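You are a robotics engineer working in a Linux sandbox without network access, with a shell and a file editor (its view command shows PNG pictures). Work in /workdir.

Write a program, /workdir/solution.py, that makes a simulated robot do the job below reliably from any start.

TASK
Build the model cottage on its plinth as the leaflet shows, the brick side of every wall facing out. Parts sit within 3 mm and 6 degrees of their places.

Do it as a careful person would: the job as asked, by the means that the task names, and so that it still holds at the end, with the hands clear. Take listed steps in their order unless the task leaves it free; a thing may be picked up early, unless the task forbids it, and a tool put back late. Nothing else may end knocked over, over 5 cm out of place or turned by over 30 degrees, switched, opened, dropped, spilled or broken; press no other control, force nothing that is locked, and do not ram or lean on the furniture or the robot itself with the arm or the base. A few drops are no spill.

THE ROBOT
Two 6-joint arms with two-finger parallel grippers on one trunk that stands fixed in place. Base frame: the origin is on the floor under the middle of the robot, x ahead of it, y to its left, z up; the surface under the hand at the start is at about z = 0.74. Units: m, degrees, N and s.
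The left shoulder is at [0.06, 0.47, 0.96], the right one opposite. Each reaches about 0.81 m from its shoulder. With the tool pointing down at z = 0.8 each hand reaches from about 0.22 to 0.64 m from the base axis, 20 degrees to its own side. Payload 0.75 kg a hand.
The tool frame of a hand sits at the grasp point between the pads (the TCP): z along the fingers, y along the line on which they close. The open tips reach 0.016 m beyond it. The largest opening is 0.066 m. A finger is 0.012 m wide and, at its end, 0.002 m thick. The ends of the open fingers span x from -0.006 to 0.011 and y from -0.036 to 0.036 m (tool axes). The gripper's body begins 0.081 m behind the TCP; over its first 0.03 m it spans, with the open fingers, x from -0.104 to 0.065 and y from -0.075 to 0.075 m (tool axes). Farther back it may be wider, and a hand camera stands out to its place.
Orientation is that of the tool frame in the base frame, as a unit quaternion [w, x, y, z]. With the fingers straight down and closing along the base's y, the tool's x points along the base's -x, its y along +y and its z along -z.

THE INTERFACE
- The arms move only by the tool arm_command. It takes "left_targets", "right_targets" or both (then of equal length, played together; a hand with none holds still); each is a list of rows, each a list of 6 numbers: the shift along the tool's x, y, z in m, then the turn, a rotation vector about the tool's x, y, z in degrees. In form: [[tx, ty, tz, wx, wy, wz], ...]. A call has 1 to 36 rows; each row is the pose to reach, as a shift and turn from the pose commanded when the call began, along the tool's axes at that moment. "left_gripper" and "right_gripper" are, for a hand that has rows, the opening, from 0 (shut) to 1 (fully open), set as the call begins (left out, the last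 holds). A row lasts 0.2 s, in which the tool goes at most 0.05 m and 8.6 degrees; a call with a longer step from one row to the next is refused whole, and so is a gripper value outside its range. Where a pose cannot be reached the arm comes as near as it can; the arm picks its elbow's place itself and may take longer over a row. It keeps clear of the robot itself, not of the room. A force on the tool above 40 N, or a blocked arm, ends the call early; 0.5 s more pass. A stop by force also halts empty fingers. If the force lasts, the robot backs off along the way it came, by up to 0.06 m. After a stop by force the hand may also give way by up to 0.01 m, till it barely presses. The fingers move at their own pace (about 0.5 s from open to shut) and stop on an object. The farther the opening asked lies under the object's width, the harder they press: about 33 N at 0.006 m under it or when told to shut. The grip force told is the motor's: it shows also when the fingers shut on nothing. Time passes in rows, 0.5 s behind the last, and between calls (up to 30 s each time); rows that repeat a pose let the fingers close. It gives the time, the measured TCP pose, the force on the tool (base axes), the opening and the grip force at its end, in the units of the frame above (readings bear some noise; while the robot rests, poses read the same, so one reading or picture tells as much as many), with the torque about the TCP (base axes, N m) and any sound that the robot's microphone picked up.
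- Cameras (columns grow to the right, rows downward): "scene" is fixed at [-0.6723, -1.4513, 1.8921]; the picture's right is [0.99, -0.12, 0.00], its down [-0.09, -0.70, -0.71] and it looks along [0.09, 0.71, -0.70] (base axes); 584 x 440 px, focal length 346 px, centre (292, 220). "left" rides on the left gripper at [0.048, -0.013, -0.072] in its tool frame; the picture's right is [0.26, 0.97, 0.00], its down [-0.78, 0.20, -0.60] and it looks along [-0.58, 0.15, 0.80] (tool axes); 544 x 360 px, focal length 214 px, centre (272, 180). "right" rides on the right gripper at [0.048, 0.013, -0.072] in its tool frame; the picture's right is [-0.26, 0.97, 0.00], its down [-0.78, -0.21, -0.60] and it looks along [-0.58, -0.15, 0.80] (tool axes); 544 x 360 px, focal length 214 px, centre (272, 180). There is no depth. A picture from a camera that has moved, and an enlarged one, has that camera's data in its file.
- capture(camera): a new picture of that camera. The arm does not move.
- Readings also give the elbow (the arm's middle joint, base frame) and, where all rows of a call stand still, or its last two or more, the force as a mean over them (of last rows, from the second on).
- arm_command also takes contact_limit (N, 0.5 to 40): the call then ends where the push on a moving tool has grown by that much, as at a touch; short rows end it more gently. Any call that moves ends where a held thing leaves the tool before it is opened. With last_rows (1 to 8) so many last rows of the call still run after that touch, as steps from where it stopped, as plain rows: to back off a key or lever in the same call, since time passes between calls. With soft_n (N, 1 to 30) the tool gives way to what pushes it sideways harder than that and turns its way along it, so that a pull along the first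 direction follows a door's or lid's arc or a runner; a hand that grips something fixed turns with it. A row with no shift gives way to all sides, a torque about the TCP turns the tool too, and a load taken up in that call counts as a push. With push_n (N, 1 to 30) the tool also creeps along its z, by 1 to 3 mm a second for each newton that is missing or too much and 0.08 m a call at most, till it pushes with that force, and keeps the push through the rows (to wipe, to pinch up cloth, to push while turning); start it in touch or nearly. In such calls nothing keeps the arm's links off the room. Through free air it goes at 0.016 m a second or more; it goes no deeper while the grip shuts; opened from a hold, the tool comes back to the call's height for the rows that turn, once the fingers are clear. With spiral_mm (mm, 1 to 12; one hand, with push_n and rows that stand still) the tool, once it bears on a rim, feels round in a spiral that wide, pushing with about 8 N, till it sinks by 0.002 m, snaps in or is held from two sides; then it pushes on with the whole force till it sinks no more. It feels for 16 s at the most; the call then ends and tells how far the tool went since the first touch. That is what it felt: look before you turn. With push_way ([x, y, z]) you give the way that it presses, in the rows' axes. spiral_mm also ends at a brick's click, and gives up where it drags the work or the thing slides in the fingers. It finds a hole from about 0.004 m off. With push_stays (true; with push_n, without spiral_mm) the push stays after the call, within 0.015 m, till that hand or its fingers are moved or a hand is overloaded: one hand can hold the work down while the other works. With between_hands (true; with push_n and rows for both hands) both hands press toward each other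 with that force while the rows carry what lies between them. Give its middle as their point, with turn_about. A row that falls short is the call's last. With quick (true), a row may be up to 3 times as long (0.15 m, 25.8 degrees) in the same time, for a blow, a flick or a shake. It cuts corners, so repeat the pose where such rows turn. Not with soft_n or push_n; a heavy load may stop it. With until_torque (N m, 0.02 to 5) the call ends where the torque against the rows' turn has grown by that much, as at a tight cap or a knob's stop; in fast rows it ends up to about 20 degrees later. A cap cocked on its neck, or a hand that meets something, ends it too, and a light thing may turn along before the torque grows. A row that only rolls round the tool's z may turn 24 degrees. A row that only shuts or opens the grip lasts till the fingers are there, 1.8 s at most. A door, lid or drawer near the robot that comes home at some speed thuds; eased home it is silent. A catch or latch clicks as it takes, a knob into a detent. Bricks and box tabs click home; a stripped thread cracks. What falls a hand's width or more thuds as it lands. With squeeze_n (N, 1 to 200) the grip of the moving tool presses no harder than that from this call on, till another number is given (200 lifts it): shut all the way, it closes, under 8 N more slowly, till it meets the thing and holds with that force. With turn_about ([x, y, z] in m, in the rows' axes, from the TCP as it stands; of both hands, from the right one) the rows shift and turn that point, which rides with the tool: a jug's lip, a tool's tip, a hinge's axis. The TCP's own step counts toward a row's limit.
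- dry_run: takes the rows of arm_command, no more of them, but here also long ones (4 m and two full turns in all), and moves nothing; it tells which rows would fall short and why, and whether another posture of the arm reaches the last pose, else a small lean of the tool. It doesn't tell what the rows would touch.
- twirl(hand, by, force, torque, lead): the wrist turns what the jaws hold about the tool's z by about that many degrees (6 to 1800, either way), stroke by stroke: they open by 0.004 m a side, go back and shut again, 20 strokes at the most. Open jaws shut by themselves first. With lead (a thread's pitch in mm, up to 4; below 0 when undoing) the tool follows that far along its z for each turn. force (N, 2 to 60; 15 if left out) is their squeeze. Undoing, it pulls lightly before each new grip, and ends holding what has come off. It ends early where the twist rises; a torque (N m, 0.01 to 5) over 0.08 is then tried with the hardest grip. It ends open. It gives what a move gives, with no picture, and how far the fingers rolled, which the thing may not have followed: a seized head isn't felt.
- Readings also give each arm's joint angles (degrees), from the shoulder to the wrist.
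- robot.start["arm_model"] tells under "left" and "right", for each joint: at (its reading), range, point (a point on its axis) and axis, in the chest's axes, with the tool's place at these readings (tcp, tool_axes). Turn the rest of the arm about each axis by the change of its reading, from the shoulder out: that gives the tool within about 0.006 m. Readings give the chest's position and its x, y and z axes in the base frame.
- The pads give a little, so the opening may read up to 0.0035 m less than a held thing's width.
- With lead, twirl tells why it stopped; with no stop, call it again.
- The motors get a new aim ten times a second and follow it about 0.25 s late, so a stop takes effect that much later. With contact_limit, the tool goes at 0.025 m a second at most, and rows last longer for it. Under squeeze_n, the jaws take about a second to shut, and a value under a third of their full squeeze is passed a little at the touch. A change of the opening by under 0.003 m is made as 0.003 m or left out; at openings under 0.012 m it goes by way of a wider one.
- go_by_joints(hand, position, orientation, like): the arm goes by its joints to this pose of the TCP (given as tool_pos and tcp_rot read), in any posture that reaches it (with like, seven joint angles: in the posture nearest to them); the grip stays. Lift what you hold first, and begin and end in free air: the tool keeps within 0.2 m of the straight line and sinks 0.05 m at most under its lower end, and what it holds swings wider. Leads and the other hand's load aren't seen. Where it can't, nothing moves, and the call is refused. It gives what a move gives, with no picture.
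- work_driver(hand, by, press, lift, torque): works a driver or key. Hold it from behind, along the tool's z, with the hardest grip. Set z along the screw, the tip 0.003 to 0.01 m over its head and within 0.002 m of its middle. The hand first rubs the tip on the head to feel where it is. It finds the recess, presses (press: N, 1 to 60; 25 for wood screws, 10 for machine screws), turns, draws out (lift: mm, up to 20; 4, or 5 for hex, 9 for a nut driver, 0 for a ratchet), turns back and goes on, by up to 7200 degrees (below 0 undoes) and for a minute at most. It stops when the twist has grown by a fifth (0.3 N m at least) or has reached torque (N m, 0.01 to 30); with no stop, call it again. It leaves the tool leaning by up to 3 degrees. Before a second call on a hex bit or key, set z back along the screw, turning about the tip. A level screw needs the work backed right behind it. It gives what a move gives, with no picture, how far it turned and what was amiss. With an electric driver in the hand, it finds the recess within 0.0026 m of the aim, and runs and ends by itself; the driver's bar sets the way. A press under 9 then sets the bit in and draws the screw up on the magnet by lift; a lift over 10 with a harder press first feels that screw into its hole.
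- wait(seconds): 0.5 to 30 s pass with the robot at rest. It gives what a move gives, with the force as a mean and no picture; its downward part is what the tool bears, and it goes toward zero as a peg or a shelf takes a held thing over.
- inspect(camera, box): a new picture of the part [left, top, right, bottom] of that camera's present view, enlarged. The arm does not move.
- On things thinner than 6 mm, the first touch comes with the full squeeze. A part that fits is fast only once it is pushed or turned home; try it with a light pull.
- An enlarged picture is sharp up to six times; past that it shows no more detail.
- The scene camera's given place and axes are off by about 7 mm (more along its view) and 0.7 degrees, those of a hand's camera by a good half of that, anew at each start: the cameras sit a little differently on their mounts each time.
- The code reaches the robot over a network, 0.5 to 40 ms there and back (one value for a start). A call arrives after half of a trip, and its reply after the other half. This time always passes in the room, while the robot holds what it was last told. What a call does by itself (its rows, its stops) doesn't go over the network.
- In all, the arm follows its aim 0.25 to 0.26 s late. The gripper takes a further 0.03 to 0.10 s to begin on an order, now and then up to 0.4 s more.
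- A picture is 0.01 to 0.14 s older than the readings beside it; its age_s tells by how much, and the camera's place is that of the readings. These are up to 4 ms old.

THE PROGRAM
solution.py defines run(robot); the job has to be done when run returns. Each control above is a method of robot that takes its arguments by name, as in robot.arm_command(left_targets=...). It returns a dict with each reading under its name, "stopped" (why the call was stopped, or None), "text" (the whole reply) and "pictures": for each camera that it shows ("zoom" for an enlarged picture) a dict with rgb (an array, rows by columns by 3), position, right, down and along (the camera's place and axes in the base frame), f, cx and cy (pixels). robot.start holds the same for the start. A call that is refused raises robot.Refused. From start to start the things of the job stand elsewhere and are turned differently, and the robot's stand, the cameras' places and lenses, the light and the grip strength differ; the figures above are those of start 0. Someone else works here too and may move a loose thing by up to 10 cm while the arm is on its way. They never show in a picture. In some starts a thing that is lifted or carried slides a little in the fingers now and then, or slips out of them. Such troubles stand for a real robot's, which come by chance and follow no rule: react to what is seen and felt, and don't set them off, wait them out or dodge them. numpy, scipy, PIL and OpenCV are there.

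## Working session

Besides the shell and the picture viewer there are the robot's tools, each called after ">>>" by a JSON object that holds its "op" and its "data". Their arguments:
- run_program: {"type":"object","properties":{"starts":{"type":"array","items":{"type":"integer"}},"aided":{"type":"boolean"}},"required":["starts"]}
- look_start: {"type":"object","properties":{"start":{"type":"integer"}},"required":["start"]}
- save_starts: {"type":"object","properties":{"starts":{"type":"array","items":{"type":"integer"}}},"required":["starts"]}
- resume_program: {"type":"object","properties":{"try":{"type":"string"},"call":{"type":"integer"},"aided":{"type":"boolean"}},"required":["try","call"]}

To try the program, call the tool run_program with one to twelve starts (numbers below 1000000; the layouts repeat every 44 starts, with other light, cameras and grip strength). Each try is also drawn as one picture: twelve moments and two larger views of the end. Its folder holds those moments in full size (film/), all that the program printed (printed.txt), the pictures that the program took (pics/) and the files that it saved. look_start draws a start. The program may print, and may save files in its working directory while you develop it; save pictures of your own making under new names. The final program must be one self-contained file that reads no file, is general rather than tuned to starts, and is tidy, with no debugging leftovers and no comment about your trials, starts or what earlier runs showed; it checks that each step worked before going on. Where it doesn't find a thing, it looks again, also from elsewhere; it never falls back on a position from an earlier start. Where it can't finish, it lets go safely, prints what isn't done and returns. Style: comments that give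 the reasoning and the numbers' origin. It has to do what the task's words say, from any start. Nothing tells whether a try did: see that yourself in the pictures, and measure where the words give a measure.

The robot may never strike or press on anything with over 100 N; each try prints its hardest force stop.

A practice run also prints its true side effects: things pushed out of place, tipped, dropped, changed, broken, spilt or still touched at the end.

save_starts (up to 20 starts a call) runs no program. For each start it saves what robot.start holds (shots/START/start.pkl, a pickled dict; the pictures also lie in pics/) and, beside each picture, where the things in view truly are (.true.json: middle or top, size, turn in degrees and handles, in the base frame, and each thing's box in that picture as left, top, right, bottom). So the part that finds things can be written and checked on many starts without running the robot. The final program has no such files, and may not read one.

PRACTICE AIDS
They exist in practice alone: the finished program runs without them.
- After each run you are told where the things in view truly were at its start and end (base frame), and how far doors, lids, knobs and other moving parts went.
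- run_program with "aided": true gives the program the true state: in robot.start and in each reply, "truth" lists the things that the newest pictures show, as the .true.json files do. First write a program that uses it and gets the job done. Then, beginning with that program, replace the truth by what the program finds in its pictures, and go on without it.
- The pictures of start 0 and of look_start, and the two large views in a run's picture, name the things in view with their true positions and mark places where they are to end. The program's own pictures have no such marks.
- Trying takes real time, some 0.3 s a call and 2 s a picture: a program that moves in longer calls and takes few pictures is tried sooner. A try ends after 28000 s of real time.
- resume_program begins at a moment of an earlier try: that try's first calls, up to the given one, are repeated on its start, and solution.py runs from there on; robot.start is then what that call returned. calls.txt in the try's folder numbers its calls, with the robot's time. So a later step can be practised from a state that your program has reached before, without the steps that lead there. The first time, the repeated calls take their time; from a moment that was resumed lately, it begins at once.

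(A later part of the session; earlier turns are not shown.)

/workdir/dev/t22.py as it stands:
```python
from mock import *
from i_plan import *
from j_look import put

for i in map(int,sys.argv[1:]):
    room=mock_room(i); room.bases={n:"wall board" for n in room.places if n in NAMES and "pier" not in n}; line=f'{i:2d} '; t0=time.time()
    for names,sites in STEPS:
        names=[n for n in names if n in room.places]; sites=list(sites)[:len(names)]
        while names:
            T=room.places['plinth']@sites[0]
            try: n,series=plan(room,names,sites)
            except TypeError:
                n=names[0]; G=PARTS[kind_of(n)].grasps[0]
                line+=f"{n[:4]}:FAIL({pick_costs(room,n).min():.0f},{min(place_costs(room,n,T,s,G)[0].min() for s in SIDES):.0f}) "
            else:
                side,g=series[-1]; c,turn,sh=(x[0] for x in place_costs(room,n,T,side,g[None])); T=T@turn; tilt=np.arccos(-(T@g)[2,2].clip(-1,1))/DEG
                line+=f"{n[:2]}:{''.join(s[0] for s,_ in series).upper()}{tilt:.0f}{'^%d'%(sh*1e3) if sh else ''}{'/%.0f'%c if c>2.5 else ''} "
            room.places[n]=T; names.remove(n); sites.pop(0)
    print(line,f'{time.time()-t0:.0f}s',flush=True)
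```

```bash
cd /workdir/dev; export OMP_NUM_THREADS=1; (timeout 560 python t22.py $(seq 0 2 43) > /tmp/p0.txt 2>&1 &); timeout 560 python t22.py $(seq 1 2 43) > /tmp/p1.txt 2>&1; sleep 15; sort -n /tmp/p0.txt /tmp/p1.txt | cut -c1-190
```

```text
 0 do:R7 st:R15 pi:LR54 pi:L18 pi:LR63 pi:L9 fi:L30 se:LR60 do:L30 we:L38 ro:R30 la:R0 po:R15  33s
 1 do:R0 st:R0 pi:LR18 pi:L27 pi:LRLR18 pi:L54 fi:L15 se:LR45 do:L30 we:L45^16/3 ro:R15 la:R0 po:R0  43s
 2 do:L30 st:R30 pi:LR18 pi:L0 pi:L18 pi:L0 fi:L0 se:L45 do:L30 we:L15 ro:R15 la:R0 po:R30  33s
 3 do:R15 st:R30 pi:LR18 pi:L9 pi:L54 pi:L0 fi:L15 se:L45 do:L30 we:L30 ro:R30 la:R0 po:R30  35s
 4 do:R15 st:R15 pi:LR18 pi:L18 pi:L36 pi:L63 fi:L15 se:L45 do:L30 we:L38/3 ro:R30 la:R0 po:R30  26s
 5 do:L30 st:R30 pi:LR27 pi:L9 pi:L18 pi:L0 fi:L0 se:L45 do:L30 we:L15 ro:R30 la:R0 po:R30  32s
 6 do:R15 st:R30 pi:R36 pi:LR54 pi:LR63 pi:LR27 fi:LR45 se:LR75 do:L60^48/6 we:LR45^48/5 ro:R15 la:R0 po:R30  23s
 7 do:R7 st:R15 pi:LR18 pi:L0 pi:LR9 pi:L0 fi:L0 se:L45 do:L30 we:L23 ro:R30 la:R0 po:R15  36s
 8 do:R15 st:R15 pi:LRLR18 pi:L18 pi:L27 pi:L0 fi:L15 se:L45 do:L30 we:L30 ro:R30 la:R0 po:R15  27s
 9 do:L15 st:R45 pi:LR36 pi:L0 pi:L27 pi:L0 fi:L0 se:L45 do:L30 we:L15 ro:R30 la:R0 po:R45  34s
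10 do:R7 st:R15 pi:LRLR18 pi:L27 pi:L54 pi:L9 fi:L30 se:L60 do:L30 we:L45^48/5 ro:R15 la:R0 po:R15  33s
11 do:R15 st:R15 pi:LR36 pi:L27 pi:L27 pi:L0 fi:L15 se:L45 do:L30 we:L38/3 ro:R30 la:R0 po:R30  32s
12 do:L52 st:R75 pier:FAIL(1,inf) pi:L27 pi:LR81/4 pi:L9 fi:L30 se:L60 do:L30 we:L52^48/5 ro:R60/3 la:R15 po:R45  22s
13 do:L30 st:R30 pi:LR45 pi:L0 pi:L18 pi:L0 fi:L0 se:L45 do:L30 we:L15 ro:R30 la:R0 po:R30  30s
14 do:R0 st:R0 pi:LR18 pi:L27 pi:L45 pi:L0 fi:L15 se:LR45 do:L30 we:L45^40/5 ro:R15 la:R0 po:R0  28s
15 do:R8 st:R15 pi:LR18 pi:L18 pi:L45 pi:L0 fi:L15 se:L45 do:L30 we:L23 ro:R30 la:R0 po:R15  27s
16 do:R15 st:R30 pi:RLR18 pi:L36 pi:LR63 pi:LR27 fi:L30 se:LR60 do:L38^8/3 we:LR30^40/4 ro:R30 la:R0 po:R30  23s
17 do:L15 st:R60 pi:LRLR63/4 pi:L0 pi:L18 pi:L9 fi:L0 se:L45 do:L30 we:L15 ro:R45 la:R15 po:R45  20s
18 do:R15 st:R30 pi:LR18 pi:L9 pi:L45 pi:L0 fi:L15 se:L60 do:L30 we:L22 ro:R15 la:R0 po:R30  30s
19 do:R23 st:R30 pi:LRLR36 pi:L54 pi:LR72 pi:L18 fi:L30 se:LR75 do:L38/3 we:LR45^48/5 ro:R30 la:R0 po:R30  25s
20 do:R15 st:R30 pi:LR18 pi:L9 pi:LRL45 pi:L0 fi:L15 se:L60 do:L30 we:L22 ro:R30 la:R0 po:R30  26s
21 do:R15 st:R15 pi:LR9 pi:L18 pi:L54 pi:L0 fi:L15 se:L60 do:L30 we:L38/3 ro:R30 la:R0 po:R30  34s
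22 do:R30/4 st:R45 pi:LRLR54/4 pi:L36 pi:LR81 pi:L18 fi:L30 se:LR75 do:L38 we:L52^48/6 ro:R45 la:R0 po:R45  26s
23 do:R7 st:R15 pi:RLR18 pi:L27 pi:LR63/3 pi:L9 fi:L30 se:LR60 do:L30 we:L45^40/5 ro:R30 la:R0 po:R30  29s
24 do:R15 st:R15 pi:LR18 pi:L0 pi:L18 pi:L0 fi:L0 se:L45 do:L30 we:L15 ro:R30 la:R0 po:R30  27s
25 do:L30 st:R30 pi:LR18 pi:L0 pi:L18 pi:L0 fi:L0 se:L45 do:L30 we:L23 ro:R15 la:R0 po:R30  28s
26 do:L30 st:R30 pi:LRLR27 pi:L9 pi:L18 pi:L0 fi:L0 se:L45 do:L30 we:L23 ro:R30 la:R0 po:R30  25s
27 do:R0 st:R0 pi:LRLR18 pi:L27 pi:R45 pi:L9 fi:L30 se:LR45 do:L30 we:L45^40/5 ro:R0 la:R0 po:R0  22s
28 do:R8 st:R15 pi:LR18 pi:L9 pi:L27 pi:L0 fi:L0 se:L45 do:L30 we:L23 ro:R30 la:R0 po:R15  28s
29 do:R0 st:R0 pi:LRLR18 pi:L27 pi:LR63 pi:L18 fi:L45 se:LR60 do:L30 we:L45^32/4 ro:R15 la:R0 po:R15  28s
30 do:R15 st:R30 pi:LRLR27 pi:L9 pi:L45 pi:L0 fi:L15 se:L60 do:L30 we:L22 ro:R30 la:R0 po:R30  28s
31 do:L15 st:R45 pi:LR54 pi:L0 pi:L18 pi:L0 fi:L0 se:L45 do:L30 we:L15 ro:R45 la:R15 po:R45  28s
32 do:L22 st:R30 pi:LR27 pi:L0 pi:L18 pi:L0 fi:L0 se:L45 do:L30 we:L15 ro:R30 la:R0 po:R30  30s
33 do:R23 st:R30 pi:LRLR27 pi:L45 pi:LR54 pi:L18 fi:L30 se:LR60 do:L30 we:L52^48/5 ro:R15 la:R0 po:R30  22s
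34 do:R8 st:R15 pi:LR0 pi:L27 pi:L45 pi:L36 fi:L30 se:L60 do:L30 we:L45^48/5 ro:R15 la:R0 po:R15  32s
35 do:R0 st:R0 pi:LR9 pi:L45 pi:LR9 pi:L18 fi:L45 se:LR60 do:L38/3 we:L45^48/5 ro:R0 la:R0 po:R0  30s
36 do:R30 st:R45 pi:RLR45 pi:LRL54 pi:LRLR18 pi:L36 fi:L30 se:LR75 do:L45^40/5 we:LR52^48/5 ro:R30 la:R0 po:R30  25s
```

>>> {"op": "run_program", "data": {"starts": [153,157,158,159,160,161,163,108], "aided": true}}

```text
start 153: the program ran to its end; ended at 1819 s after 579 calls; force stops 0; side effects: none; picture: runs/035_start153/film.png
truly, at the start (base frame, m): cottage plinth middle [0.449, -0.006, 0.753], turned -91.0 degrees; corner pier middle [0.316, 0.24, 0.791], turned 5.0 degrees; corner pier middle [0.436, 0.121, 0.768], turned -91.0 degrees; corner pier middle [0.365, 0.14, 0.783], turned -152.0 degrees; corner pier middle [0.615, 0.24, 0.752], turned 91.0 degrees; doorway wall middle [0.295, 0.333, 0.786], turned -90.0 degrees; weathered wall middle [0.36, 0.333, 0.786], turned -90.0 degrees; gable wall middle [0.435, 0.333, 0.81], turned -90.0 degrees; gable wall middle [0.51, 0.333, 0.81], turned -90.0 degrees; model door middle [0.305, -0.179, 0.79], turned -88.0 degrees; chimney stack middle [0.31, -0.349, 0.839], turned -88.0 degrees; model lamp post middle [0.307, -0.244, 0.799], turned -88.0 degrees; slate roof middle [0.452, -0.24, 0.784], turned -88.0 degrees; chimney pot middle [0.383, -0.362, 0.76], turned -88.0 degrees; wall parts board middle [0.41, 0.285, 0.755], turned -90.0 degrees; roof parts board middle [0.393, -0.262, 0.753], turned -88.0 degrees
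truly, at the end (base frame, m): cottage plinth middle [0.449, -0.006, 0.753], turned -91.0 degrees; corner pier middle [0.514, 0.058, 0.794], turned 179.0 degrees; corner pier middle [0.511, -0.072, 0.794], turned 89.0 degrees; corner pier middle [0.421, -0.07, 0.794], turned -1.0 degrees; corner pier middle [0.424, 0.06, 0.794], turned -91.0 degrees; doorway wall middle [0.423, -0.005, 0.802], turned -91.0 degrees; weathered wall middle [0.513, -0.007, 0.802], turned 89.0 degrees; gable wall middle [0.469, 0.059, 0.826], turned 179.0 degrees; gable wall middle [0.467, -0.071, 0.826], turned -1.0 degrees; chimney stack middle [0.467, -0.036, 0.84], turned -91.0 degrees; model lamp post middle [0.38, -0.093, 0.799], turned -91.0 degrees; slate roof middle [0.468, -0.006, 0.866], turned -91.0 degrees; chimney pot middle [0.467, -0.037, 0.931], turned -90.0 degrees; folded t-shirt middle [0.42, -0.563, 0.771], turned -89.0 degrees; folded t-shirt middle [0.428, -0.558, 0.75], turned -91.0 degrees; wall parts board middle [0.41, 0.285, 0.755], turned -90.0 degrees
Trouble: no arm can both take the pier 4 and build it in.
The cottage is built.

start 157: the program ran to its end; ended at 1463 s after 497 calls; force stops 0; side effects: none; picture: runs/035_start157/film.png
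truly, at the start (base frame, m): cottage plinth middle [0.426, 0.049, 0.753], turned -92.0 degrees; corner pier middle [0.302, 0.25, 0.794], turned -90.0 degrees; corner pier middle [0.374, 0.25, 0.794], turned -90.0 degrees; corner pier middle [0.454, 0.185, 0.769], turned 9.0 degrees; corner pier middle [0.562, 0.164, 0.783], turned -15.0 degrees; doorway wall middle [0.295, 0.383, 0.786], turned -90.0 degrees; weathered wall middle [0.36, 0.383, 0.786], turned -90.0 degrees; gable wall middle [0.435, 0.383, 0.81], turned -90.0 degrees; gable wall middle [0.51, 0.383, 0.81], turned -90.0 degrees; model door middle [0.354, -0.122, 0.79], turned -93.0 degrees; chimney stack middle [0.346, -0.292, 0.839], turned -93.0 degrees; model lamp post middle [0.351, -0.187, 0.799], turned -93.0 degrees; slate roof middle [0.496, -0.194, 0.784], turned -93.0 degrees; chimney pot middle [0.418, -0.31, 0.76], turned -93.0 degrees; roof parts board middle [0.435, -0.211, 0.753], turned -93.0 degrees; wall parts board middle [0.41, 0.335, 0.755], turned -90.0 degrees
truly, at the end (base frame, m): cottage plinth middle [0.426, 0.049, 0.753], turned -92.0 degrees; corner pier middle [0.491, 0.112, 0.794], turned 178.0 degrees; corner pier middle [0.401, 0.115, 0.794], turned -92.0 degrees; corner pier middle [0.486, -0.018, 0.794], turned 88.0 degrees; corner pier middle [0.396, -0.015, 0.794], turned -2.0 degrees; doorway wall middle [0.399, 0.051, 0.802], turned -92.0 degrees; weathered wall middle [0.489, 0.047, 0.802], turned 88.0 degrees; gable wall middle [0.446, 0.114, 0.826], turned 179.0 degrees; gable wall middle [0.442, -0.016, 0.826], turned -2.0 degrees; model door middle [0.408, 0.072, 0.79], turned -93.0 degrees; chimney stack middle [0.443, 0.019, 0.84], turned -92.0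 degrees; model lamp post middle [0.355, -0.036, 0.799], turned -92.0 degrees; slate roof middle [0.444, 0.05, 0.866], turned -92.0 degrees; chimney pot middle [0.443, 0.019, 0.931], turned -92.0 degrees; folded t-shirt middle [0.42, -0.513, 0.771], turned -89.0 degrees; folded t-shirt middle [0.428, -0.508, 0.75], turned -91.0 degrees
The cottage is built.

start 158: the program ran to its end; ended at 1570 s after 480 calls; force stops 0; side effects: none; picture: runs/035_start158/film.png
truly, at the start (base frame, m): cottage plinth middle [0.443, 0.06, 0.753], turned -97.0 degrees; corner pier middle [0.352, 0.25, 0.794], turned -90.0 degrees; corner pier middle [0.47, 0.174, 0.773], turned 83.0 degrees; corner pier middle [0.496, 0.25, 0.794], turned -90.0 degrees; doorway wall middle [0.345, 0.383, 0.786], turned -90.0 degrees; weathered wall middle [0.41, 0.383, 0.786], turned -90.0 degrees; gable wall middle [0.485, 0.383, 0.81], turned -90.0 degrees; gable wall middle [0.56, 0.383, 0.81], turned -90.0 degrees; model door middle [0.376, -0.116, 0.79], turned -92.0 degrees; chimney stack middle [0.371, -0.286, 0.839], turned -92.0 degrees; model lamp post middle [0.374, -0.181, 0.799], turned -92.0 degrees; slate roof middle [0.519, -0.186, 0.784], turned -92.0 degrees; chimney pot middle [0.443, -0.304, 0.76], turned -92.0 degrees; roof parts board middle [0.458, -0.204, 0.753], turned -92.0 degrees; wall parts board middle [0.46, 0.335, 0.755], turned -90.0 degrees; cottage leaflet middle [0.755, 0.065, 0.873], turned -90.0 degrees
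truly, at the end (base frame, m): cottage plinth middle [0.443, 0.06, 0.753], turned -97.0 degrees; corner pier middle [0.498, -0.012, 0.794], turned 83.0 degrees; corner pier middle [0.424, 0.128, 0.794], turned -97.0 degrees; corner pier middle [0.409, -0.001, 0.794], turned -7.0 degrees; doorway wall middle [0.417, 0.063, 0.802], turned -97.0 degrees; weathered wall middle [0.506, 0.053, 0.802], turned 83.0 degrees; gable wall middle [0.468, 0.123, 0.826], turned 173.0 degrees; gable wall middle [0.453, -0.006, 0.826], turned -7.0 degrees; chimney stack middle [0.457, 0.028, 0.84], turned -97.0 degrees; model lamp post middle [0.365, -0.019, 0.799], turned -97.0 degrees; slate roof middle [0.461, 0.059, 0.866], turned -97.0 degrees; chimney pot middle [0.457, 0.029, 0.931], turned -98.0 degrees; folded t-shirt middle [0.47, -0.513, 0.771], turned -89.0 degrees; folded t-shirt middle [0.478, -0.508, 0.75], turned -91.0 degrees; wall parts board middle [0.46, 0.335, 0.755], turned -90.0 degrees
The cottage is built.

start 159: the program ran to its end; ended at 1608 s after 531 calls; force stops 0; side effects: none; picture: runs/035_start159/film.png
truly, at the start (base frame, m): cottage plinth middle [0.41, -0.09, 0.753], turned -88.0 degrees; corner pier middle [0.302, 0.1, 0.794], turned -90.0 degrees; corner pier middle [0.374, 0.038, 0.77], turned 166.0 degrees; corner pier middle [0.446, 0.1, 0.794], turned -90.0 degrees; corner pier middle [0.582, 0.104, 0.783], turned 3.0 degrees; doorway wall middle [0.295, 0.233, 0.786], turned -90.0 degrees; weathered wall middle [0.36, 0.233, 0.786], turned -90.0 degrees; gable wall middle [0.435, 0.233, 0.81], turned -90.0 degrees; gable wall middle [0.51, 0.233, 0.81], turned -90.0 degrees; model door middle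 [0.308, -0.277, 0.79], turned -91.0 degrees; chimney stack middle [0.306, -0.447, 0.839], turned -91.0 degrees; model lamp post middle [0.307, -0.342, 0.799], turned -91.0 degrees; slate roof middle [0.452, -0.344, 0.784], turned -91.0 degrees; chimney pot middle [0.379, -0.463, 0.76], turned -91.0 degrees; roof parts board middle [0.392, -0.363, 0.753], turned -91.0 degrees; wall parts board middle [0.41, 0.185, 0.755], turned -90.0 degrees
truly, at the end (base frame, m): cottage plinth middle [0.41, -0.09, 0.753], turned -88.0 degrees; corner pier middle [0.381, -0.026, 0.794], turned -88.0 degrees; corner pier middle [0.385, -0.156, 0.794], turned 2.0 degrees; corner pier middle [0.471, -0.023, 0.794], turned -178.0 degrees; corner pier middle [0.476, -0.153, 0.794], turned 92.0 degrees; doorway wall middle [0.383, -0.092, 0.802], turned -88.0 degrees; weathered wall middle [0.474, -0.089, 0.802], turned 91.0 degrees; gable wall middle [0.426, -0.024, 0.826], turned -177.0 degrees; gable wall middle [0.43, -0.154, 0.826], turned 2.0 degrees; model door middle [0.391, -0.068, 0.79], turned -87.0 degrees; chimney stack middle [0.429, -0.12, 0.84], turned -88.0 degrees; model lamp post middle [0.345, -0.18, 0.799], turned -88.0 degrees; slate roof middle [0.428, -0.089, 0.866], turned -88.0 degrees; chimney pot middle [0.429, -0.119, 0.931], turned -88.0 degrees; roof parts board middle [0.392, -0.363, 0.753], turned -91.0 degrees; folded t-shirt middle [0.42, -0.663, 0.771], turned -89.0 degrees
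The cottage is built.

start 160: the program ran to its end; ended at 1361 s after 461 calls; force stops 0; side effects: none; picture: runs/035_start160/film.png
truly, at the start (base frame, m): cottage plinth middle [0.396, 0.008, 0.753], turned -93.0 degrees; corner pier middle [0.302, 0.2, 0.794], turned -90.0 degrees; corner pier middle [0.374, 0.2, 0.794], turned -90.0 degrees; corner pier middle [0.447, 0.133, 0.771], turned -30.0 degrees; corner pier middle [0.518, 0.2, 0.794], turned -90.0 degrees; doorway wall middle [0.295, 0.333, 0.786], turned -90.0 degrees; weathered wall middle [0.36, 0.333, 0.786], turned -90.0 degrees; gable wall middle [0.435, 0.333, 0.81], turned -90.0 degrees; gable wall middle [0.51, 0.333, 0.81], turned -90.0 degrees; model door middle [0.315, -0.166, 0.79], turned -90.0 degrees; chimney stack middle [0.315, -0.336, 0.839], turned -90.0 degrees; model lamp post middle [0.315, -0.231, 0.799], turned -90.0 degrees; slate roof middle [0.46, -0.231, 0.784], turned -90.0 degrees; chimney pot middle [0.388, -0.351, 0.76], turned -90.0 degrees; roof parts board middle [0.4, -0.251, 0.753], turned -90.0 degrees; wall parts board middle [0.41, 0.285, 0.755], turned -90.0 degrees
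truly, at the end (base frame, m): cottage plinth middle [0.396, 0.008, 0.753], turned -93.0 degrees; corner pier middle [0.463, 0.069, 0.794], turned 177.0 degrees; corner pier middle [0.365, -0.055, 0.794], turned -3.0 degrees; corner pier middle [0.455, -0.06, 0.794], turned 87.0 degrees; corner pier middle [0.373, 0.074, 0.794], turned -93.0 degrees; doorway wall middle [0.369, 0.009, 0.802], turned -93.0 degrees; weathered wall middle [0.459, 0.005, 0.802], turned 86.0 degrees; gable wall middle [0.41, -0.058, 0.826], turned -3.0 degrees; chimney stack middle [0.413, -0.023, 0.84], turned -92.0 degrees; model lamp post middle [0.323, -0.075, 0.799], turned -93.0 degrees; slate roof middle [0.414, 0.007, 0.866], turned -94.0 degrees; chimney pot middle [0.413, -0.023, 0.931], turned -93.0 degrees; folded t-shirt middle [0.42, -0.563, 0.771], turned -89.0 degrees; folded t-shirt middle [0.428, -0.558, 0.75], turned -91.0 degrees; wall parts board middle [0.41, 0.285, 0.755], turned -90.0 degrees
The cottage is built.

start 161: the program ran to its end; ended at 1975 s after 622 calls; force stops 0; side effects: none; picture: runs/035_start161/film.png
truly, at the start (base frame, m): cottage plinth middle [0.442, -0.087, 0.753], turned -76.0 degrees; corner pier middle [0.526, 0.197, 0.791], turned -2.0 degrees; corner pier middle [0.424, 0.1, 0.794], turned -90.0 degrees; corner pier middle [0.496, 0.1, 0.794], turned -90.0 degrees; corner pier middle [0.626, 0.097, 0.783], turned -177.0 degrees; doorway wall middle [0.345, 0.233, 0.786], turned -90.0 degrees; weathered wall middle [0.41, 0.233, 0.786], turned -90.0 degrees; gable wall middle [0.485, 0.233, 0.81], turned -90.0 degrees; gable wall middle [0.56, 0.233, 0.81], turned -90.0 degrees; model door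 middle [0.375, -0.27, 0.79], turned -90.0 degrees; chimney stack middle [0.375, -0.44, 0.839], turned -90.0 degrees; model lamp post middle [0.375, -0.335, 0.799], turned -90.0 degrees; slate roof middle [0.52, -0.335, 0.784], turned -90.0 degrees; wall parts board middle [0.46, 0.185, 0.755], turned -90.0 degrees; roof parts board middle [0.46, -0.355, 0.753], turned -90.0 degrees
truly, at the end (base frame, m): cottage plinth middle [0.442, -0.087, 0.753], turned -76.0 degrees; corner pier middle [0.432, -0.157, 0.794], turned 13.0 degrees; corner pier middle [0.487, -0.008, 0.794], turned -166.0 degrees; corner pier middle [0.4, -0.031, 0.794], turned -76.0 degrees; corner pier middle [0.519, -0.134, 0.794], turned 106.0 degrees; doorway wall middle [0.416, -0.093, 0.802], turned -75.0 degrees; weathered wall middle [0.503, -0.072, 0.802], turned 104.0 degrees; gable wall middle [0.444, -0.019, 0.826], turned -165.0 degrees; gable wall middle [0.476, -0.146, 0.826], turned 15.0 degrees; model door middle [0.419, -0.07, 0.79], turned -75.0 degrees; chimney stack middle [0.467, -0.111, 0.84], turned -75.0 degrees; model lamp post middle [0.398, -0.189, 0.799], turned -75.0 degrees; slate roof middle [0.459, -0.081, 0.866], turned -76.0 degrees; chimney pot middle [0.467, -0.111, 0.931], turned -75.0 degrees; roof parts board middle [0.459, -0.355, 0.753], turned -90.0 degrees; folded t-shirt middle [0.47, -0.663, 0.771], turned -89.0 degrees
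Trouble: the left hand met something on its way to the pier 3.
The cottage is built.

start 163: the program ran to its end; ended at 1960 s after 646 calls; force stops 0; side effects: none; picture: runs/035_start163/film.png
truly, at the start (base frame, m): cottage plinth middle [0.439, 0.119, 0.753], turned -90.0 degrees; corner pier middle [0.302, 0.3, 0.794], turned -90.0 degrees; corner pier middle [0.374, 0.3, 0.794], turned -90.0 degrees; corner pier middle [0.446, 0.3, 0.794], turned -90.0 degrees; corner pier middle [0.536, 0.341, 0.791], turned -4.0 degrees; doorway wall middle [0.295, 0.433, 0.786], turned -90.0 degrees; weathered wall middle [0.36, 0.433, 0.786], turned -90.0 degrees; gable wall middle [0.435, 0.433, 0.81], turned -90.0 degrees; gable wall middle [0.51, 0.433, 0.81], turned -90.0 degrees; model door middle [0.325, -0.07, 0.79], turned -90.0 degrees; chimney stack middle [0.325, -0.24, 0.839], turned -90.0 degrees; model lamp post middle [0.325, -0.135, 0.799], turned -90.0 degrees; slate roof middle [0.47, -0.135, 0.784], turned -90.0 degrees; chimney pot middle [0.398, -0.255, 0.76], turned -90.0 degrees; roof parts board middle [0.41, -0.155, 0.753], turned -90.0 degrees; wall parts board middle [0.41, 0.385, 0.755], turned -90.0 degrees
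truly, at the end (base frame, m): cottage plinth middle [0.439, 0.119, 0.753], turned -90.0 degrees; corner pier middle [0.502, 0.054, 0.794], turned 90.0 degrees; corner pier middle [0.503, 0.184, 0.794], turned -180.0 degrees; corner pier middle [0.412, 0.054, 0.794], turned 0.0 degrees; corner pier middle [0.413, 0.184, 0.794], turned -90.0 degrees; doorway wall middle [0.413, 0.12, 0.802], turned -90.0 degrees; weathered wall middle [0.503, 0.119, 0.802], turned 90.0 degrees; gable wall middle [0.458, 0.184, 0.826], turned 180.0 degrees; gable wall middle [0.458, 0.054, 0.826], turned -1.0 degrees; model door middle [0.42, 0.141, 0.79], turned -90.0 degrees; chimney stack middle [0.457, 0.089, 0.84], turned -90.0 degrees; model lamp post middle [0.371, 0.032, 0.799], turned -91.0 degrees; slate roof middle [0.458, 0.118, 0.866], turned -90.0 degrees; chimney pot middle [0.458, 0.088, 0.931], turned -32.0 degrees; folded t-shirt middle [0.42, -0.463, 0.771], turned -89.0 degrees; wall parts board middle [0.41, 0.385, 0.755], turned -90.0 degrees
Trouble: the roof does not sit right.
The cottage is built.

start 108: the program ran to its end; ended at 1923 s after 618 calls; force stops 0; side effects: none; picture: runs/035_start108/film.png
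truly, at the start (base frame, m): cottage plinth middle [0.435, 0.002, 0.753], turned -85.0 degrees; corner pier middle [0.476, 0.124, 0.772], turned 2.0 degrees; corner pier middle [0.374, 0.2, 0.794], turned -90.0 degrees; corner pier middle [0.361, 0.126, 0.752], turned -99.0 degrees; corner pier middle [0.567, 0.169, 0.783], turned -114.0 degrees; doorway wall middle [0.295, 0.333, 0.786], turned -90.0 degrees; weathered wall middle [0.36, 0.333, 0.786], turned -90.0 degrees; gable wall middle [0.435, 0.333, 0.81], turned -90.0 degrees; gable wall middle [0.51, 0.333, 0.81], turned -90.0 degrees; model door middle [0.351, -0.174, 0.79], turned -88.0 degrees; chimney stack middle [0.357, -0.344, 0.839], turned -88.0 degrees; model lamp post middle [0.354, -0.239, 0.799], turned -88.0 degrees; slate roof middle [0.499, -0.234, 0.784], turned -88.0 degrees; chimney pot middle [0.431, -0.356, 0.76], turned -88.0 degrees; roof parts board middle [0.439, -0.256, 0.753], turned -88.0 degrees; wall parts board middle [0.41, 0.285, 0.755], turned -90.0 degrees
truly, at the end (base frame, m): cottage plinth middle [0.435, 0.003, 0.753], turned -85.0 degrees; corner pier middle [0.503, -0.057, 0.794], turned 95.0 degrees; corner pier middle [0.414, -0.064, 0.794], turned 5.0 degrees; corner pier middle [0.403, 0.065, 0.795], turned -85.0 degrees; corner pier middle [0.493, 0.073, 0.794], turned -175.0 degrees; doorway wall middle [0.409, 0.0, 0.802], turned -85.0 degrees; weathered wall middle [0.497, 0.009, 0.802], turned 95.0 degrees; gable wall middle [0.447, 0.069, 0.826], turned -174.0 degrees; gable wall middle [0.458, -0.061, 0.826], turned 5.0 degrees; model door middle [0.414, 0.023, 0.79], turned -85.0 degrees; chimney stack middle [0.456, -0.025, 0.84], turned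 -85.0 degrees; model lamp post middle [0.375, -0.091, 0.799], turned -90.0 degrees; slate roof middle [0.453, 0.007, 0.866], turned -85.0 degrees; chimney pot middle [0.456, -0.024, 0.931], turned -85.0 degrees; folded t-shirt middle [0.42, -0.563, 0.771], turned -89.0 degrees; folded t-shirt middle [0.428, -0.558, 0.75], turned -91.0 degrees
Trouble: no place for the right hand to watch from.
Trouble: the right arm was stopped: right hand out of reach, approached as far as the arm can.
The cottage is built.
```

```bash
cd /workdir/runs; for s in 153 161 163 108; do echo == $s; grep -n -B9 -A3 TROUBLE 035_start$s/log.txt | cut -c1-230; done
```

```text
== 153
152-[2357  442]   press 1 6 [ 0.35  0.01 -0.36 -0.67 -0.35  2.18] [-1.5 -0.7  2.4]
153-[2359  442]   press 1 0 [-0.02  0.16 -0.02 -0.76  0.69  0.72] [-1.4  3.6  2.5]
154-[2359  442] seat 0.20532639329462476 [-1.4  3.6  2.5]
155-[2459  467]   fit31 pier 2 [('l', 0.67, 137), ('r', 0.63, 220)] {'plinth': 0.73, 'stack': 0.6, 'door': 0.71, 'pier 1': 0.66} moved [ 0.26  0.28 -0.58 -0.27  0.87  0.33]
156-[2459  467]    doubt 0.2 rivals 0
157-[2459  467] judge pier 2 True [ 0.26  0.28 -0.57 -0.7   0.86  0.33]
158-[2460  467] checkpoint 263 before pier 4
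159-[2464  468] judge pier 4 False [109.03  32.64 109.78 159.79 179.67 -12.86]
160-[2470  470] swivel pier 4 inf left 0.05295117600329311 [ 0.93 -0.2  -0.31] [-0. -0. 65.]
161:[2470  470] TROUBLE no arm can both take the pier 4 and build it in
162-[2470  470] checkpoint 263 trouble
163-[2529  477]   fit32 plinth [('1', 0.67, 250), ('1', 0.7, 250), ('1', 0.82, 250), ('1', 0.78, 250)] {'door': 0.75, 'stack': 0.67, 'pier 1': 0.65, 'pier 2': 0.64, 'pier 3': 0.68} moved [ 0.    0.01 -0.18 -0.31  0.79 -0.04]
164-[2531  478]   fit33 pier 3 [('1', 0.58, 149), ('1', 0.64, 201), ('1', 0.73, 201), ('1', 0.74, 173)] {'plinth': 0.75} moved [-0.06  0.35 -0.19 -0.3   0.15  0.19]
== 161
90-[1243  210]    doubt 0.39 rivals 0
91-[1243  210] judge stack True [ 0.11  0.16 -2.11 -0.38  0.23 -0.13]
92-[1243  211] checkpoint 155 before pier 1
93-[1252  214] plan pier 3 [('left', array([ 0.,  0., 30.]), array([-0.81,  0.  , -0.59])), ('right', array([ 0.,  0., 65.]), array([ 0.81,  0.  , -0.59]))]
94-[1259  214]   fit16 pier 3 [('l', 0.72, 177)] {} moved [ 0.4   1.05  0.27 -1.69 -0.44 -1.55]
95-[1262  214] close pier 3 [-0.57 -1.3  -0.47  3.44 -3.32 16.1 ] [-4.9  4.2 10.6]
96-[1266  214] close pier 3 [-0.48 -1.31 -0.32  4.26 -2.18 15.25] [-4.6  5.4 11.5]
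97-[1270  214] close pier 3 [-0.68 -1.24 -0.31  3.59 -3.29 15.67] [-4.2  3.6 11.4]
98-[1273  214] close pier 3 [-0.76 -0.99 -0.29  3.5  -4.14 14.88] [-4.4  3.   9.6]
99:[1273  214] TROUBLE the left hand met something on its way to the pier 3
100-[1273  214] checkpoint 166 trouble
101-[1313  217]   fit17 plinth [('1', 0.72, 250), ('1', 0.72, 250), ('1', 0.7, 250), ('1', 0.67, 250)] {'door': 0.72, 'stack': 0.62} moved [ 0.01 -0.02  0.07  0.38  1.12  0.01]
102-[1318  219]   fit18 stack [('1', 0.64, 250), ('1', 0.59, 250), ('1', 0.58, 156), ('1', 0.64, 250)] {'plinth': 0.71} moved [-0.19  0.12  0.32 -0.72  0.05  0.36]
== 163
367-[4130  836]   entered [ 0.42  3.   -0.35]
368-[4135  836]   press None 21 [-0.31  0.1  -0.04 -0.14 -0.43 -2.24] [1.9 1.3 0.7]
369-[4138  836]   press None 0 [ 0.38  0.24  0.15 -0.62  1.62  1.5 ] [2.3 2.4 3.8]
370-[4138  836] seat 1.5452858073400355 [2.3 2.4 3.8]
371-[4144  838]   fit80 roof [('r', 0.65, 133), ('l', 0.68, 191)] {'plinth': 0.61, 'stack': 0.59, 'second ': 0.9, 'first g': 0.67} moved [ 0.38  0.26  0.06 -0.34 -1.53 -0.03]
372-[4144  838]    doubt 0.4 rivals 0
373-[4144  838] judge roof False [ 0.38  0.26  0.13  0.2  -2.29 -0.03]
374-[4174  841]   fit81 roof [('1', 0.66, 211), ('1', 0.69, 223), ('1', 0.65, 220)] {'plinth': 0.65, 'stack': 0.57, 'second ': 0.49, 'weather': 0.0} moved [-0.2  -0.07  0.07 -0.02 -0.44 -0.18]
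375-[4174  841] judge roof False [ 0.17  0.2  -0.02  0.31 -3.22 -0.24]
376:[4174  841] TROUBLE the roof does not sit right
377-[4174  841] checkpoint 523 trouble
378-[4216  851]   fit82 plinth [('1', 0.68, 241), ('1', 0.71, 61), ('1', 0.71, 157), ('1', 0.63, 235)] {'door': 0.72, 'stack': 0.56, 'pier 1': 0.61, 'pier 2': 0.67, 'pier 3': 0.56, 'pier 4': 0.47, 'first g': 0.62, 'second ': 0.57,
379-[4219  853]   fit83 roof [('1', 0.72, 202), ('1', 0.63, 207), ('1', 0.63, 236), ('1', 0.61, 194)] {'plinth': 0.67} moved [-0.15 -0.08  0.13 -0.01 -0.77  0.04]
== 108
114-[1601  278]   fit22 pier 3 [('r', 0.66, 208), ('l', 0.7, 201)] {'plinth': 0.72, 'stack': 0.71, 'door': 0.0} moved [ 0.06  0.26 -0.76  0.05  0.07  0.17]
115-[1601  278]    doubt 0.18 rivals 0
116-[1601  278] judge pier 3 True [ 0.06  0.26 -0.77 -0.25  0.24  0.17]
117-[1601  278] checkpoint 191 before pier 1
118-[1612  280] plan pier 4 [('left', array([ 0.,  0., 61.]), array([ 0.  ,  0.16, -0.99]))]
119-[1623  281]   fit23 pier 4 [('l', 0.75, 152)] {} moved [-0.36  0.16  0.24 -0.36  1.26  0.12]
120-[1626  281] close pier 4 [ 0.14 -0.02 -0.12 -0.22 -0.47 -0.24] [-7.6  4.4 -0.4]
121-[1630  281] lifted pier 4 0.0233 [-1.6  1.4 -3. ]
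122-[1630  281] checkpoint 198 holding pier 4
123:[1679  291] TROUBLE no place for the right hand to watch from
124-[1679  291] checkpoint 200 trouble
125-[1689  291] REPLY 201 ["stopped in row 9 (right hand): the force on the tool changed by as much as was asked (hand on the other arm); the commanded pose now lies on the row's line, as far along as the tool got"]
126-[1839  330]   fit24 pier 4 [('1', 0.68, 250), ('1', 0.72, 197), ('1', 0.7, 207), ('l', 0.73, 183)] {} moved [-0.14 -0.16 -0.84  1.4  -0.29 -0.9 ]
--
203-[2867  509]   fit48 pier 2 [('l', 0.78, 118), ('r', 0.75, 137)] {'plinth': 0.73, 'door': 0.81, 'pier 4': 0.68, 'stack': 0.68} moved [ 0.17 -0.13 -0.25  0.57  0.89  0.29]
204-[2867  509]    doubt 0.29 rivals 0
205-[2867  509] judge pier 2 True [ 0.17 -0.13 -0.29  0.17  0.42  0.29]
206-[2867  509] checkpoint 310 before first gable
207-[2869  510] plan first gable [('left', array([  0.,   0., 104.]), array([-0.26,  0.  , -0.97]))]
208-[2895  511]   fit49 first gable [('l', 0.73, 87)] {'second ': 0.61, 'weather': 0.83, 'wall bo': 0.58} moved [-0.33  0.12 -0.32  0.22 -0.13  0.79]
209-[2898  511] close first gable [ 0.27 -0.01  0.18  0.98  0.17 -0.68] [ 1.  -1.1  2.2]
210-[2904  511] lifted first gable 0.005 [-1.   0.1 -3.8]
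211-[2904  511] checkpoint 317 holding first gable
212:[2922  513] TROUBLE the right arm was stopped: right hand out of reach, approached as far as the arm can
213-[2922  513] checkpoint 320 trouble
214-[3080  543]   fit50 first gable [('1', 0.7, 250), ('1', 0.74, 189), ('1', 0.77, 108), ('l', 0.62, 55)] {} moved [-0.42  0.12  0.78  2.56 -6.06 -1.36]
215-[3164  550]   fit51 plinth [('1', 0.72, 250), ('1', 0.75, 185), ('1', 0.74, 250), ('1', 0.81, 250)] {'door': 0.79, 'stack': 0.64, 'pier 1': 0.63, 'pier 2': 0.66, 'pier 3': 0.66, 'pier 4': 0.64} moved [ 0.02  0.    0.06 -0.06 -
```

```bash
cd /workdir/runs; for s in 153 157 158 159 160 161 163 108; do echo == $s; awk '/checkpoint.*holding roof/{p=1} /before lamp/{p=0} p' 035_start$s/log.txt | grep -E "hover|entered|seat|judge roof|press" | cut -c1-170 | head -14; tail -1 035_start$s/log.txt | cut -c1-20; done
```

```text
== 153
[3877  742] hover roof lean [-0.42 -1.74  0.  ] [-0.4  -0.16 -0.19 -3.15  1.4   3.89]
[3893  742]   press None 37 [-0.21  0.22  0.1  -0.2   0.88 -2.01] [1.1 1.2 1.9]
[3896  742]   press None 33 [ 0.18 -0.07 -0.15  1.72  1.13 -1.82] [ 9.4  8.9 -0.8]
[3900  743]   entered [ 2.3   2.02 -5.14]
[3908  743]   press None 21 [-0.44  0.2  -0.24  1.59 -0.53 -4.82] [2.6 1.9 0.6]
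[3911  743]   press None 0 [ 0.21 -0.29 -0.08  0.51  1.4   1.31] [6.6 5.3 2.1]
[3911  743] seat 0.7330857244280953 [6.6 5.3 2.1]
[3919  744] judge roof True [ 0.1   0.18 -0.32  0.51 -0.27 -0.69]
[4109  788]   fit98 
== 157
[2882  460] hover roof lean [-0.2  -1.09 -0.  ] [-0.74  0.28 -0.49  0.81 -1.77  0.8 ]
[2887  460]   press None 37 [-0.02 -0.07 -0.11  0.7  -0.88  0.91] [ 8.7  7.6 -0.1]
[2890  460]   press None 33 [-0.42  0.42 -0.03 -0.78 -0.28 -2.53] [-2.5 -1.6  1. ]
[2898  461]   entered [-1.3  -0.55 -3.01]
[2902  461]   press None 21 [-0.34  0.19 -0.04  0.78 -0.59 -0.77] [1.5 2.7 2. ]
[2907  461]   press None 0 [ 0.19  0.38  0.1  -0.54  1.95  1.98] [1.9 2.4 8.1]
[2907  461] seat 1.7195789293441566 [1.9 2.4 8.1]
[2923  463] judge roof True [-0.27  0.45  0.29 -0.18  0.79 -0.75]
[3382  530]   fit69 
== 158
[3469  626] hover roof lean [-1.06 -0.47  0.  ] [-1.04  0.87 -0.38 -0.62 -0.71 -5.11]
[3481  626]   press None 37 [-0.14  0.02 -0.14  0.32  0.41  1.  ] [1.8 0.8 1.6]
[3484  626]   press None 33 [ 0.06  0.19  0.18 -0.86 -0.11  0.25] [4.4 4.8 0.7]
[3503  632]   entered [-1.4   0.98 -0.63]
[3517  632]   press None 21 [-0.45 -0.26  0.35 -0.67 -1.24 -2.93] [-3.  -2.6 -0.2]
[3521  632]   press None 0 [ 0.15  0.04  0.12 -0.74  0.8   0.62] [0.2 1.3 2.8]
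[3521  632] seat 0.2997060335265811 [0.2 1.3 2.8]
[3531  635] judge roof True [ 0.06  0.48  0.36 -1.08  1.34 -0.25]
[3817  700]   fit71 
== 159
[3303  563] hover roof lean [-0.97 -2.46 -0.  ] [-1.55  0.32  0.34  2.48  3.04  1.27]
[3320  563]   press None 37 [ 0.21 -0.42  0.15  0.34  0.79  1.41] [1.8 2.4 6.8]
[3323  563]   press None 33 [ 0.35 -0.42  0.04  0.12  1.12  1.95] [0.  0.9 4.9]
[3396  576]   entered [-4.6   1.36  9.49]
[3480  594] hover roof lean [0.76 0.06 0.  ] [-2.7  -1.   -0.   -1.09 -5.05 -1.9 ]
[3495  594]   press None 37 [-0.03 -0.06  0.01  0.09  0.17 -2.81] [-0.2  1.2  0.7]
[3497  594]   press None 33 [-0.15  0.09 -0.03 -0.8  -0.43 -1.58] [ 0.6  1.1 -0.7]
[3526  599]   entered [ 3.08 -3.12 -3.03]
[3534  599]   press None 21 [ 0.11  0.09 -0.31  0.06 -0.56  0.62] [ 6.4  4.9 -0.3]
[3537  599]   press None 0 [ 0.09  0.13 -0.03  0.4   0.04  0.24] [1.3 0.6 2.5]
[3537  599] seat -0.2681903379455619 [1.3 0.6 2.5]
[3546  601] judge roof True [-0.07  0.31 -0.02 -0.95  0.44 -0.76]
[3745  637]   fit79 
== 160
[2837  462] hover roof lean [-0.13 -0.12  0.  ] [-0.09  0.18 -0.52  0.92  1.3  -1.43]
[2842  462]   press None 37 [-0.1   0.1   0.01 -0.38  0.11  0.28] [8.3 9.6 0. ]
[2844  462]   press None 33 [ 0.04  0.01 -0.12 -0.14 -0.19 -0.22] [8.8 9.5 0.6]
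[2850  464]   entered [ 0.96 -0.15 -1.41]
[2856  464]   press None 21 [-0.13 -0.03  0.27 -0.11  0.18 -1.56] [2.  2.8 2.2]
[2859  464]   press None 0 [-0.1  -0.09  0.18  0.54  0.79 -0.2 ] [1.2 2.3 3.2]
[2859  464] seat -0.6900935588070034 [1.2 2.3 3.2]
[2868  465] judge roof True [-0.39  0.33 -0.3  -0.87 -0.36 -0.95]
[3121  505]   fit66 
== 161
[4358  858] hover roof lean [ 1.09 -1.3   0.  ] [-0.51 -0.18 -1.07 -2.45  0.44  3.23]
[4369  858]   press None 37 [ 0.    0.08  0.13  0.38  0.19 -0.63] [0.8 0.8 1.8]
[4373  858]   press None 33 [ 0.07  0.    0.06 -0.29  0.09  0.25] [9.2 8.4 0.6]
[4377  859]   entered [-0.82 -0.52 -2.29]
[4384  859]   press None 21 [ 0.05  0.09  0.04  0.91  0.15 -0.3 ] [1.7 0.7 1.9]
[4388  859]   press None 0 [ 0.21  0.15  0.17 -0.54  2.04  1.81] [0.8 1.7 8. ]
[4388  859] seat 1.2755466785705494 [0.8 1.7 8. ]
[4394  861] judge roof True [-0.34  0.18 -0.64 -0.44 -0.15 -0.9 ]
[4603  904]   fit108
== 163
[4113  835] hover roof lean [ 0.59 -0.64  0.  ] [ 0.01  0.29  0.24 -0.75  2.89 -4.95]
[4126  835]   press None 37 [ 0.29  0.11  0.22 -0.76  1.22  1.07] [1.1 0.6 1.9]
[4128  835]   press None 33 [-0.1  -0.14  0.01  0.43  0.34 -0.84] [2.9 0.9 1.3]
[4130  836]   entered [ 0.42  3.   -0.35]
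[4135  836]   press None 21 [-0.31  0.1  -0.04 -0.14 -0.43 -2.24] [1.9 1.3 0.7]
[4138  836]   press None 0 [ 0.38  0.24  0.15 -0.62  1.62  1.5 ] [2.3 2.4 3.8]
[4138  836] seat 1.5452858073400355 [2.3 2.4 3.8]
[4144  838] judge roof False [ 0.38  0.26  0.13  0.2  -2.29 -0.03]
[4174  841] judge roof False [ 0.17  0.2  -0.02  0.31 -3.22 -0.24]
[4219  853] judge roof False [ 0.01  0.11  0.1   0.31 -3.92 -0.17]
[4390  900] hover roof lean [ 1.09 -0.31  0.  ] [ 0.31  0.11  0.48 -4.59  0.64 -2.81]
[4397  900]   press None 37 [-0.09 -0.2  -0.1   0.63  0.54  0.74] [ 9.  -8.   2.2]
[4400  900]   press None 33 [-0.05 -0.02 -0.11 -1.46  0.46 -1.06] [ 2.5 -2.3  1.4]
[4408  905]   entered [ 1.1  -1.89 -1.31]
[4678  958]   fit114
== 108
[3873  655] hover roof lean [-0.28 -0.39  0.  ] [ 2.38  1.   -0.11 -0.75 -0.29 -5.44]
[3880  656]   press None 37 [ 0.28 -0.21 -0.11  0.23  0.13  4.8 ] [10.4  9.8  3.5]
[3922  664] hover roof lean [ 0.3  -3.13  0.  ] [-0.08 -0.36  0.06 -1.95  7.28  0.1 ]
[3930  664]   press None 37 [ 0.02 -0.07  0.25 -0.67  0.03 -2.39] [1.7 2.  1.8]
[3932  664]   press None 33 [-0.08  0.2  -0.02 -0.29  0.36 -1.43] [-5.8 -5.7 -1.4]
[3936  666]   entered [ 2.37 -6.85 -1.43]
[3984  681] hover roof lean [ 0.09 -5.7   0.  ] [ 0.56  0.14 -0.36 -4.04  9.24 -0.4 ]
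[4020  687] hover roof lean [ 0.05 -2.44  0.  ] [-0.54  0.32  0.28  2.35 -9.39  1.03]
[4050  695] hover roof lean [ 0.28 -3.3   0.  ] [-0.   -0.37  0.36  0.17  5.41  0.85]
[4062  695]   press None 37 [-0.14  0.03 -0.26  0.51 -0.22 -0.48] [9.8 8.7 0.2]
[4064  695]   press None 33 [-0.08 -0.01 -0.21  0.6  -0.06  0.08] [10.  10.  -0.1]
[4068  696]   entered [ 0.91 -4.    1.17]
[4074  696]   press None 21 [-0.45  0.43 -0.06 -1.09 -1.01 -4.3 ] [-6.5 -6.3 -0.9]
[4078  696]   press None 0 [ 0.08  0.01 -0.02  0.65  0.75  2.93] [0.7 0.2 2.7]
[4393  765] judge ro
```

```bash
cd /workdir/runs; sed -n 122,140p 035_start108/log.txt | cut -c1-250; grep -n REPLY 035_start*/log.txt | cut -c1-300; awk -F'[][]' '$2+0>1625 && $2+0<1850' 035_start108/moves.txt;  awk -F'[][]' '$2+0>2890 && $2+0<2990' 035_start108/moves.txt; sed -n '199,203p;317,322p' 035_start108/calls.txt | cut -c1-200
```

```text
[1630  281] checkpoint 198 holding pier 4
[1679  291] TROUBLE no place for the right hand to watch from
[1679  291] checkpoint 200 trouble
[1689  291] REPLY 201 ["stopped in row 9 (right hand): the force on the tool changed by as much as was asked (hand on the other arm); the commanded pose now lies on the row's line, as far along as the tool got"]
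[1839  330]   fit24 pier 4 [('1', 0.68, 250), ('1', 0.72, 197), ('1', 0.7, 207), ('l', 0.73, 183)] {} moved [-0.14 -0.16 -0.84  1.4  -0.29 -0.9 ]
[1911  334]   fit25 plinth [('1', 0.73, 250), ('1', 0.78, 250), ('1', 0.73, 250), ('1', 0.72, 250)] {'door': 0.74, 'stack': 0.65, 'pier 3': 0.68} moved [ 0.02 -0.   -0.04  0.16 -1.28 -0.02]
[1916  335]   fit26 pier 3 [('1', 0.68, 219), ('1', 0.66, 168), ('1', 0.69, 144), ('1', 0.77, 40)] {'plinth': 0.74} moved [-0.2   0.18 -0.75 -0.08 -0.21 -0.12]
[1921  336]   fit27 pier 2 [('1', 0.72, 98), ('1', 0.65, 80), ('1', 0.69, 188), ('1', 0.6, 228)] {'plinth': 0.74} moved [ 5.46  0.77 -0.12  0.4  -0.48 -2.18]
[1921  336] judge pier 2 False [ 74.59 -65.19 -72.99 -14.23  61.22 -13.78]
[1947  342]   fit28 stack [('1', 0.71, 250), ('1', 0.57, 250), ('1', 0.69, 161), ('1', 0.62, 146)] {'plinth': 0.74} moved [ 0.01  0.05 -1.17 -0.19  0.28  0.14]
[1950  343]   fit29 door [('1', 0.75, 83), ('1', 0.67, 83), ('1', 0.79, 23), ('1', 0.84, 26)] {'plinth': 0.74} moved [ 0.09 -0.39  0.65  0.05  0.09 -0.35]
[1988  347]   fit30 wall board [('1', 0.61, 250), ('1', 0.63, 250), ('1', 0.62, 250), ('1', 0.62, 250)] {'first g': 0.71, 'second ': 0.67, 'doorway': 0.74, 'weather': 0.72} moved [-0.01  0.   -0.01  0.28 -0.24  0.04]
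[1994  348]   fit31 weathered wall [('1', 0.75, 103), ('1', 0.63, 78), ('1', 0.66, 73), ('1', 0.8, 98)] {'wall bo': 0.62} moved [-0.16 -0.08  0.13 -0.2  -0.26 -0.34]
[1995  348] judge weathered wall False [  -0.15    0.21  175.26 -137.72  325.33  -16.38]
[2011  353]   fit32 doorway wall [('1', 0.57, 64), ('1', 0.7, 130), ('1', 0.78, 131), ('1', 0.82, 133)] {'wall bo': 0.62} moved [-0.22 -0.36  0.3   0.01  0.24 -0.92]
[2012  353] judge doorway wall False [  -0.19   -0.38   -4.57 -112.85  333.39  -16.97]
[2020  354]   fit33 second gable [('1', 0.62, 250), ('1', 0.65, 97), ('1', 0.71, 123), ('1', 0.78, 82)] {'wall bo': 0.62} moved [ 0.24 -0.12  0.23  0.    0.36  0.23]
[2020  354] judge second gable False [  0.11  -0.3   85.38  62.76 264.73 -15.78]
[2028  356]   fit34 first gable [('1', 0.62, 250), ('1', 0.75, 95), ('1', 0.74, 95), ('1', 0.79, 115)] {'wall bo': 0.62} moved [ 0.07 -0.03  0.3  -0.17  0.03  0.17]
035_start108/log.txt:125:[1689  291] REPLY 201 ["stopped in row 9 (right hand): the force on the tool changed by as much as was asked (hand on the other arm); the commanded pose now lies on the row's line, as far along as the tool got"]
[1626] l 1 T [ 0.14 -0.02 -0.12 -0.22 -0.46 -0.24] [-7.6  4.4 -0.4] 41.0 
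[1630] l 2 T [ 0.29 -0.15 -0.2   0.06  0.85  1.28] [-1.6  1.4 -3. ] 23.3 
[1635] l 2 - [-1.04 -0.62 -0.13  1.19 -1.97  8.66] [-7.9  7.4  4.3] 23.3 
[1637] l 2 - [-2.87 -2.08  0.18  4.31 -7.54 26.15] [ 5.4 -4.6 20.8] 23.3 
[1689] r 2 T [ -2.33   0.9    3.04 -10.59   0.5  -20.33] [7.1 4.8 0.6] 41.3 stopped in row 9 (right hand): the force on the tool changed by as much as was asked (hand on the other arm); the commanded pose now lies on the row's line, as far along as the tool got
[1695] l 2 T [-1.18 -1.18  3.74 11.27  9.21 16.92] [-4.9  5.4 -2.3] 23.3 
[1701] l 1 - [-1.3  -1.32  3.49  7.9   1.16 13.52] [ 4.8 -6.6  2. ] 23.3 
[1707] r 2 - [-0.56 -0.04 -0.04 -1.02 -0.1  -3.09] [ 5.9  3.4 -0.2] 41.3 
[1717] r 1 - [ 0.7   0.09  0.21 -0.59  0.13  0.67] [-5.9 -3.9 -2. ] 66.0 
[1725] r 1 - [ 0.   -0.04  0.06 -0.84  0.08 -0.5 ] [ 1.   4.4 -1. ] 66.0 
[2897] l 1 - [ 0.26 -0.3  -0.02 -0.08  0.71 -0.66] [ 2.3 -0.8  1.7] 24.2 
[2898] l 1 T [ 0.28 -0.01  0.18  0.98  0.17 -0.69] [ 1.  -1.1  2.2] 24.2 
[2904] l 2 T [ 0.14  0.23  0.03  0.54 -0.12  0.73] [-1.   0.1 -3.8] 5.0 
[2911] l 2 - [ 0.17 -0.01  0.23  1.36 -0.11 -2.01] [-5.8  7.8 -2.5] 5.0 
[2913] l 1 - [ 0.08  0.01  0.02  0.96 -0.35  1.39] [ 7.5 -8.1  1. ] 5.0 
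[2922] r 2 - [  4.26  15.18 -37.85  29.63  68.24 -56.73] [ 0.7  0.7 -1.1] 66.0 right hand out of reach, approached as far as the arm can
[2923] l 2 T [ -0.04  -0.    -0.09  -0.86   0.3  -29.92] [ 6.7 -6.6  1.6] 5.0 left hand out of reach, approached as far as the arm can
[2924] l 1 T [  0.02  -0.01  -0.02  -0.12  -0.06 -29.93] [ 5.5 -8.   1.6] 5.0 left hand out of reach, approached as far as the arm can
[2926] l 1 T [  0.01   0.    -0.01  -0.11   0.03 -30.  ] [ 6.2 -5.8  0.7] 5.0 left hand out of reach, approached as far as the arm can
[2927] l 1 T [  0.01   0.01   0.    -0.05   0.05 -29.94] [ 4.4 -6.2  0.6] 5.0 left hand out of reach, approached as far as the arm can
[2968] l 3 - [-0.82 -1.99  0.48  5.85  6.93 10.56] [6.1 4.4 4.1] 5.0 
199 684.9 s arm_command
200 686.5 s arm_command
201 700.2 s arm_command
202 705.1 s arm_command
203 710.9 s arm_command
317 1140.9 s arm_command
318 1146.2 s arm_command
319 1147.5 s arm_command
320 1149.7 s arm_command
321 1150.5 s arm_command
322 1151.2 s arm_command
```

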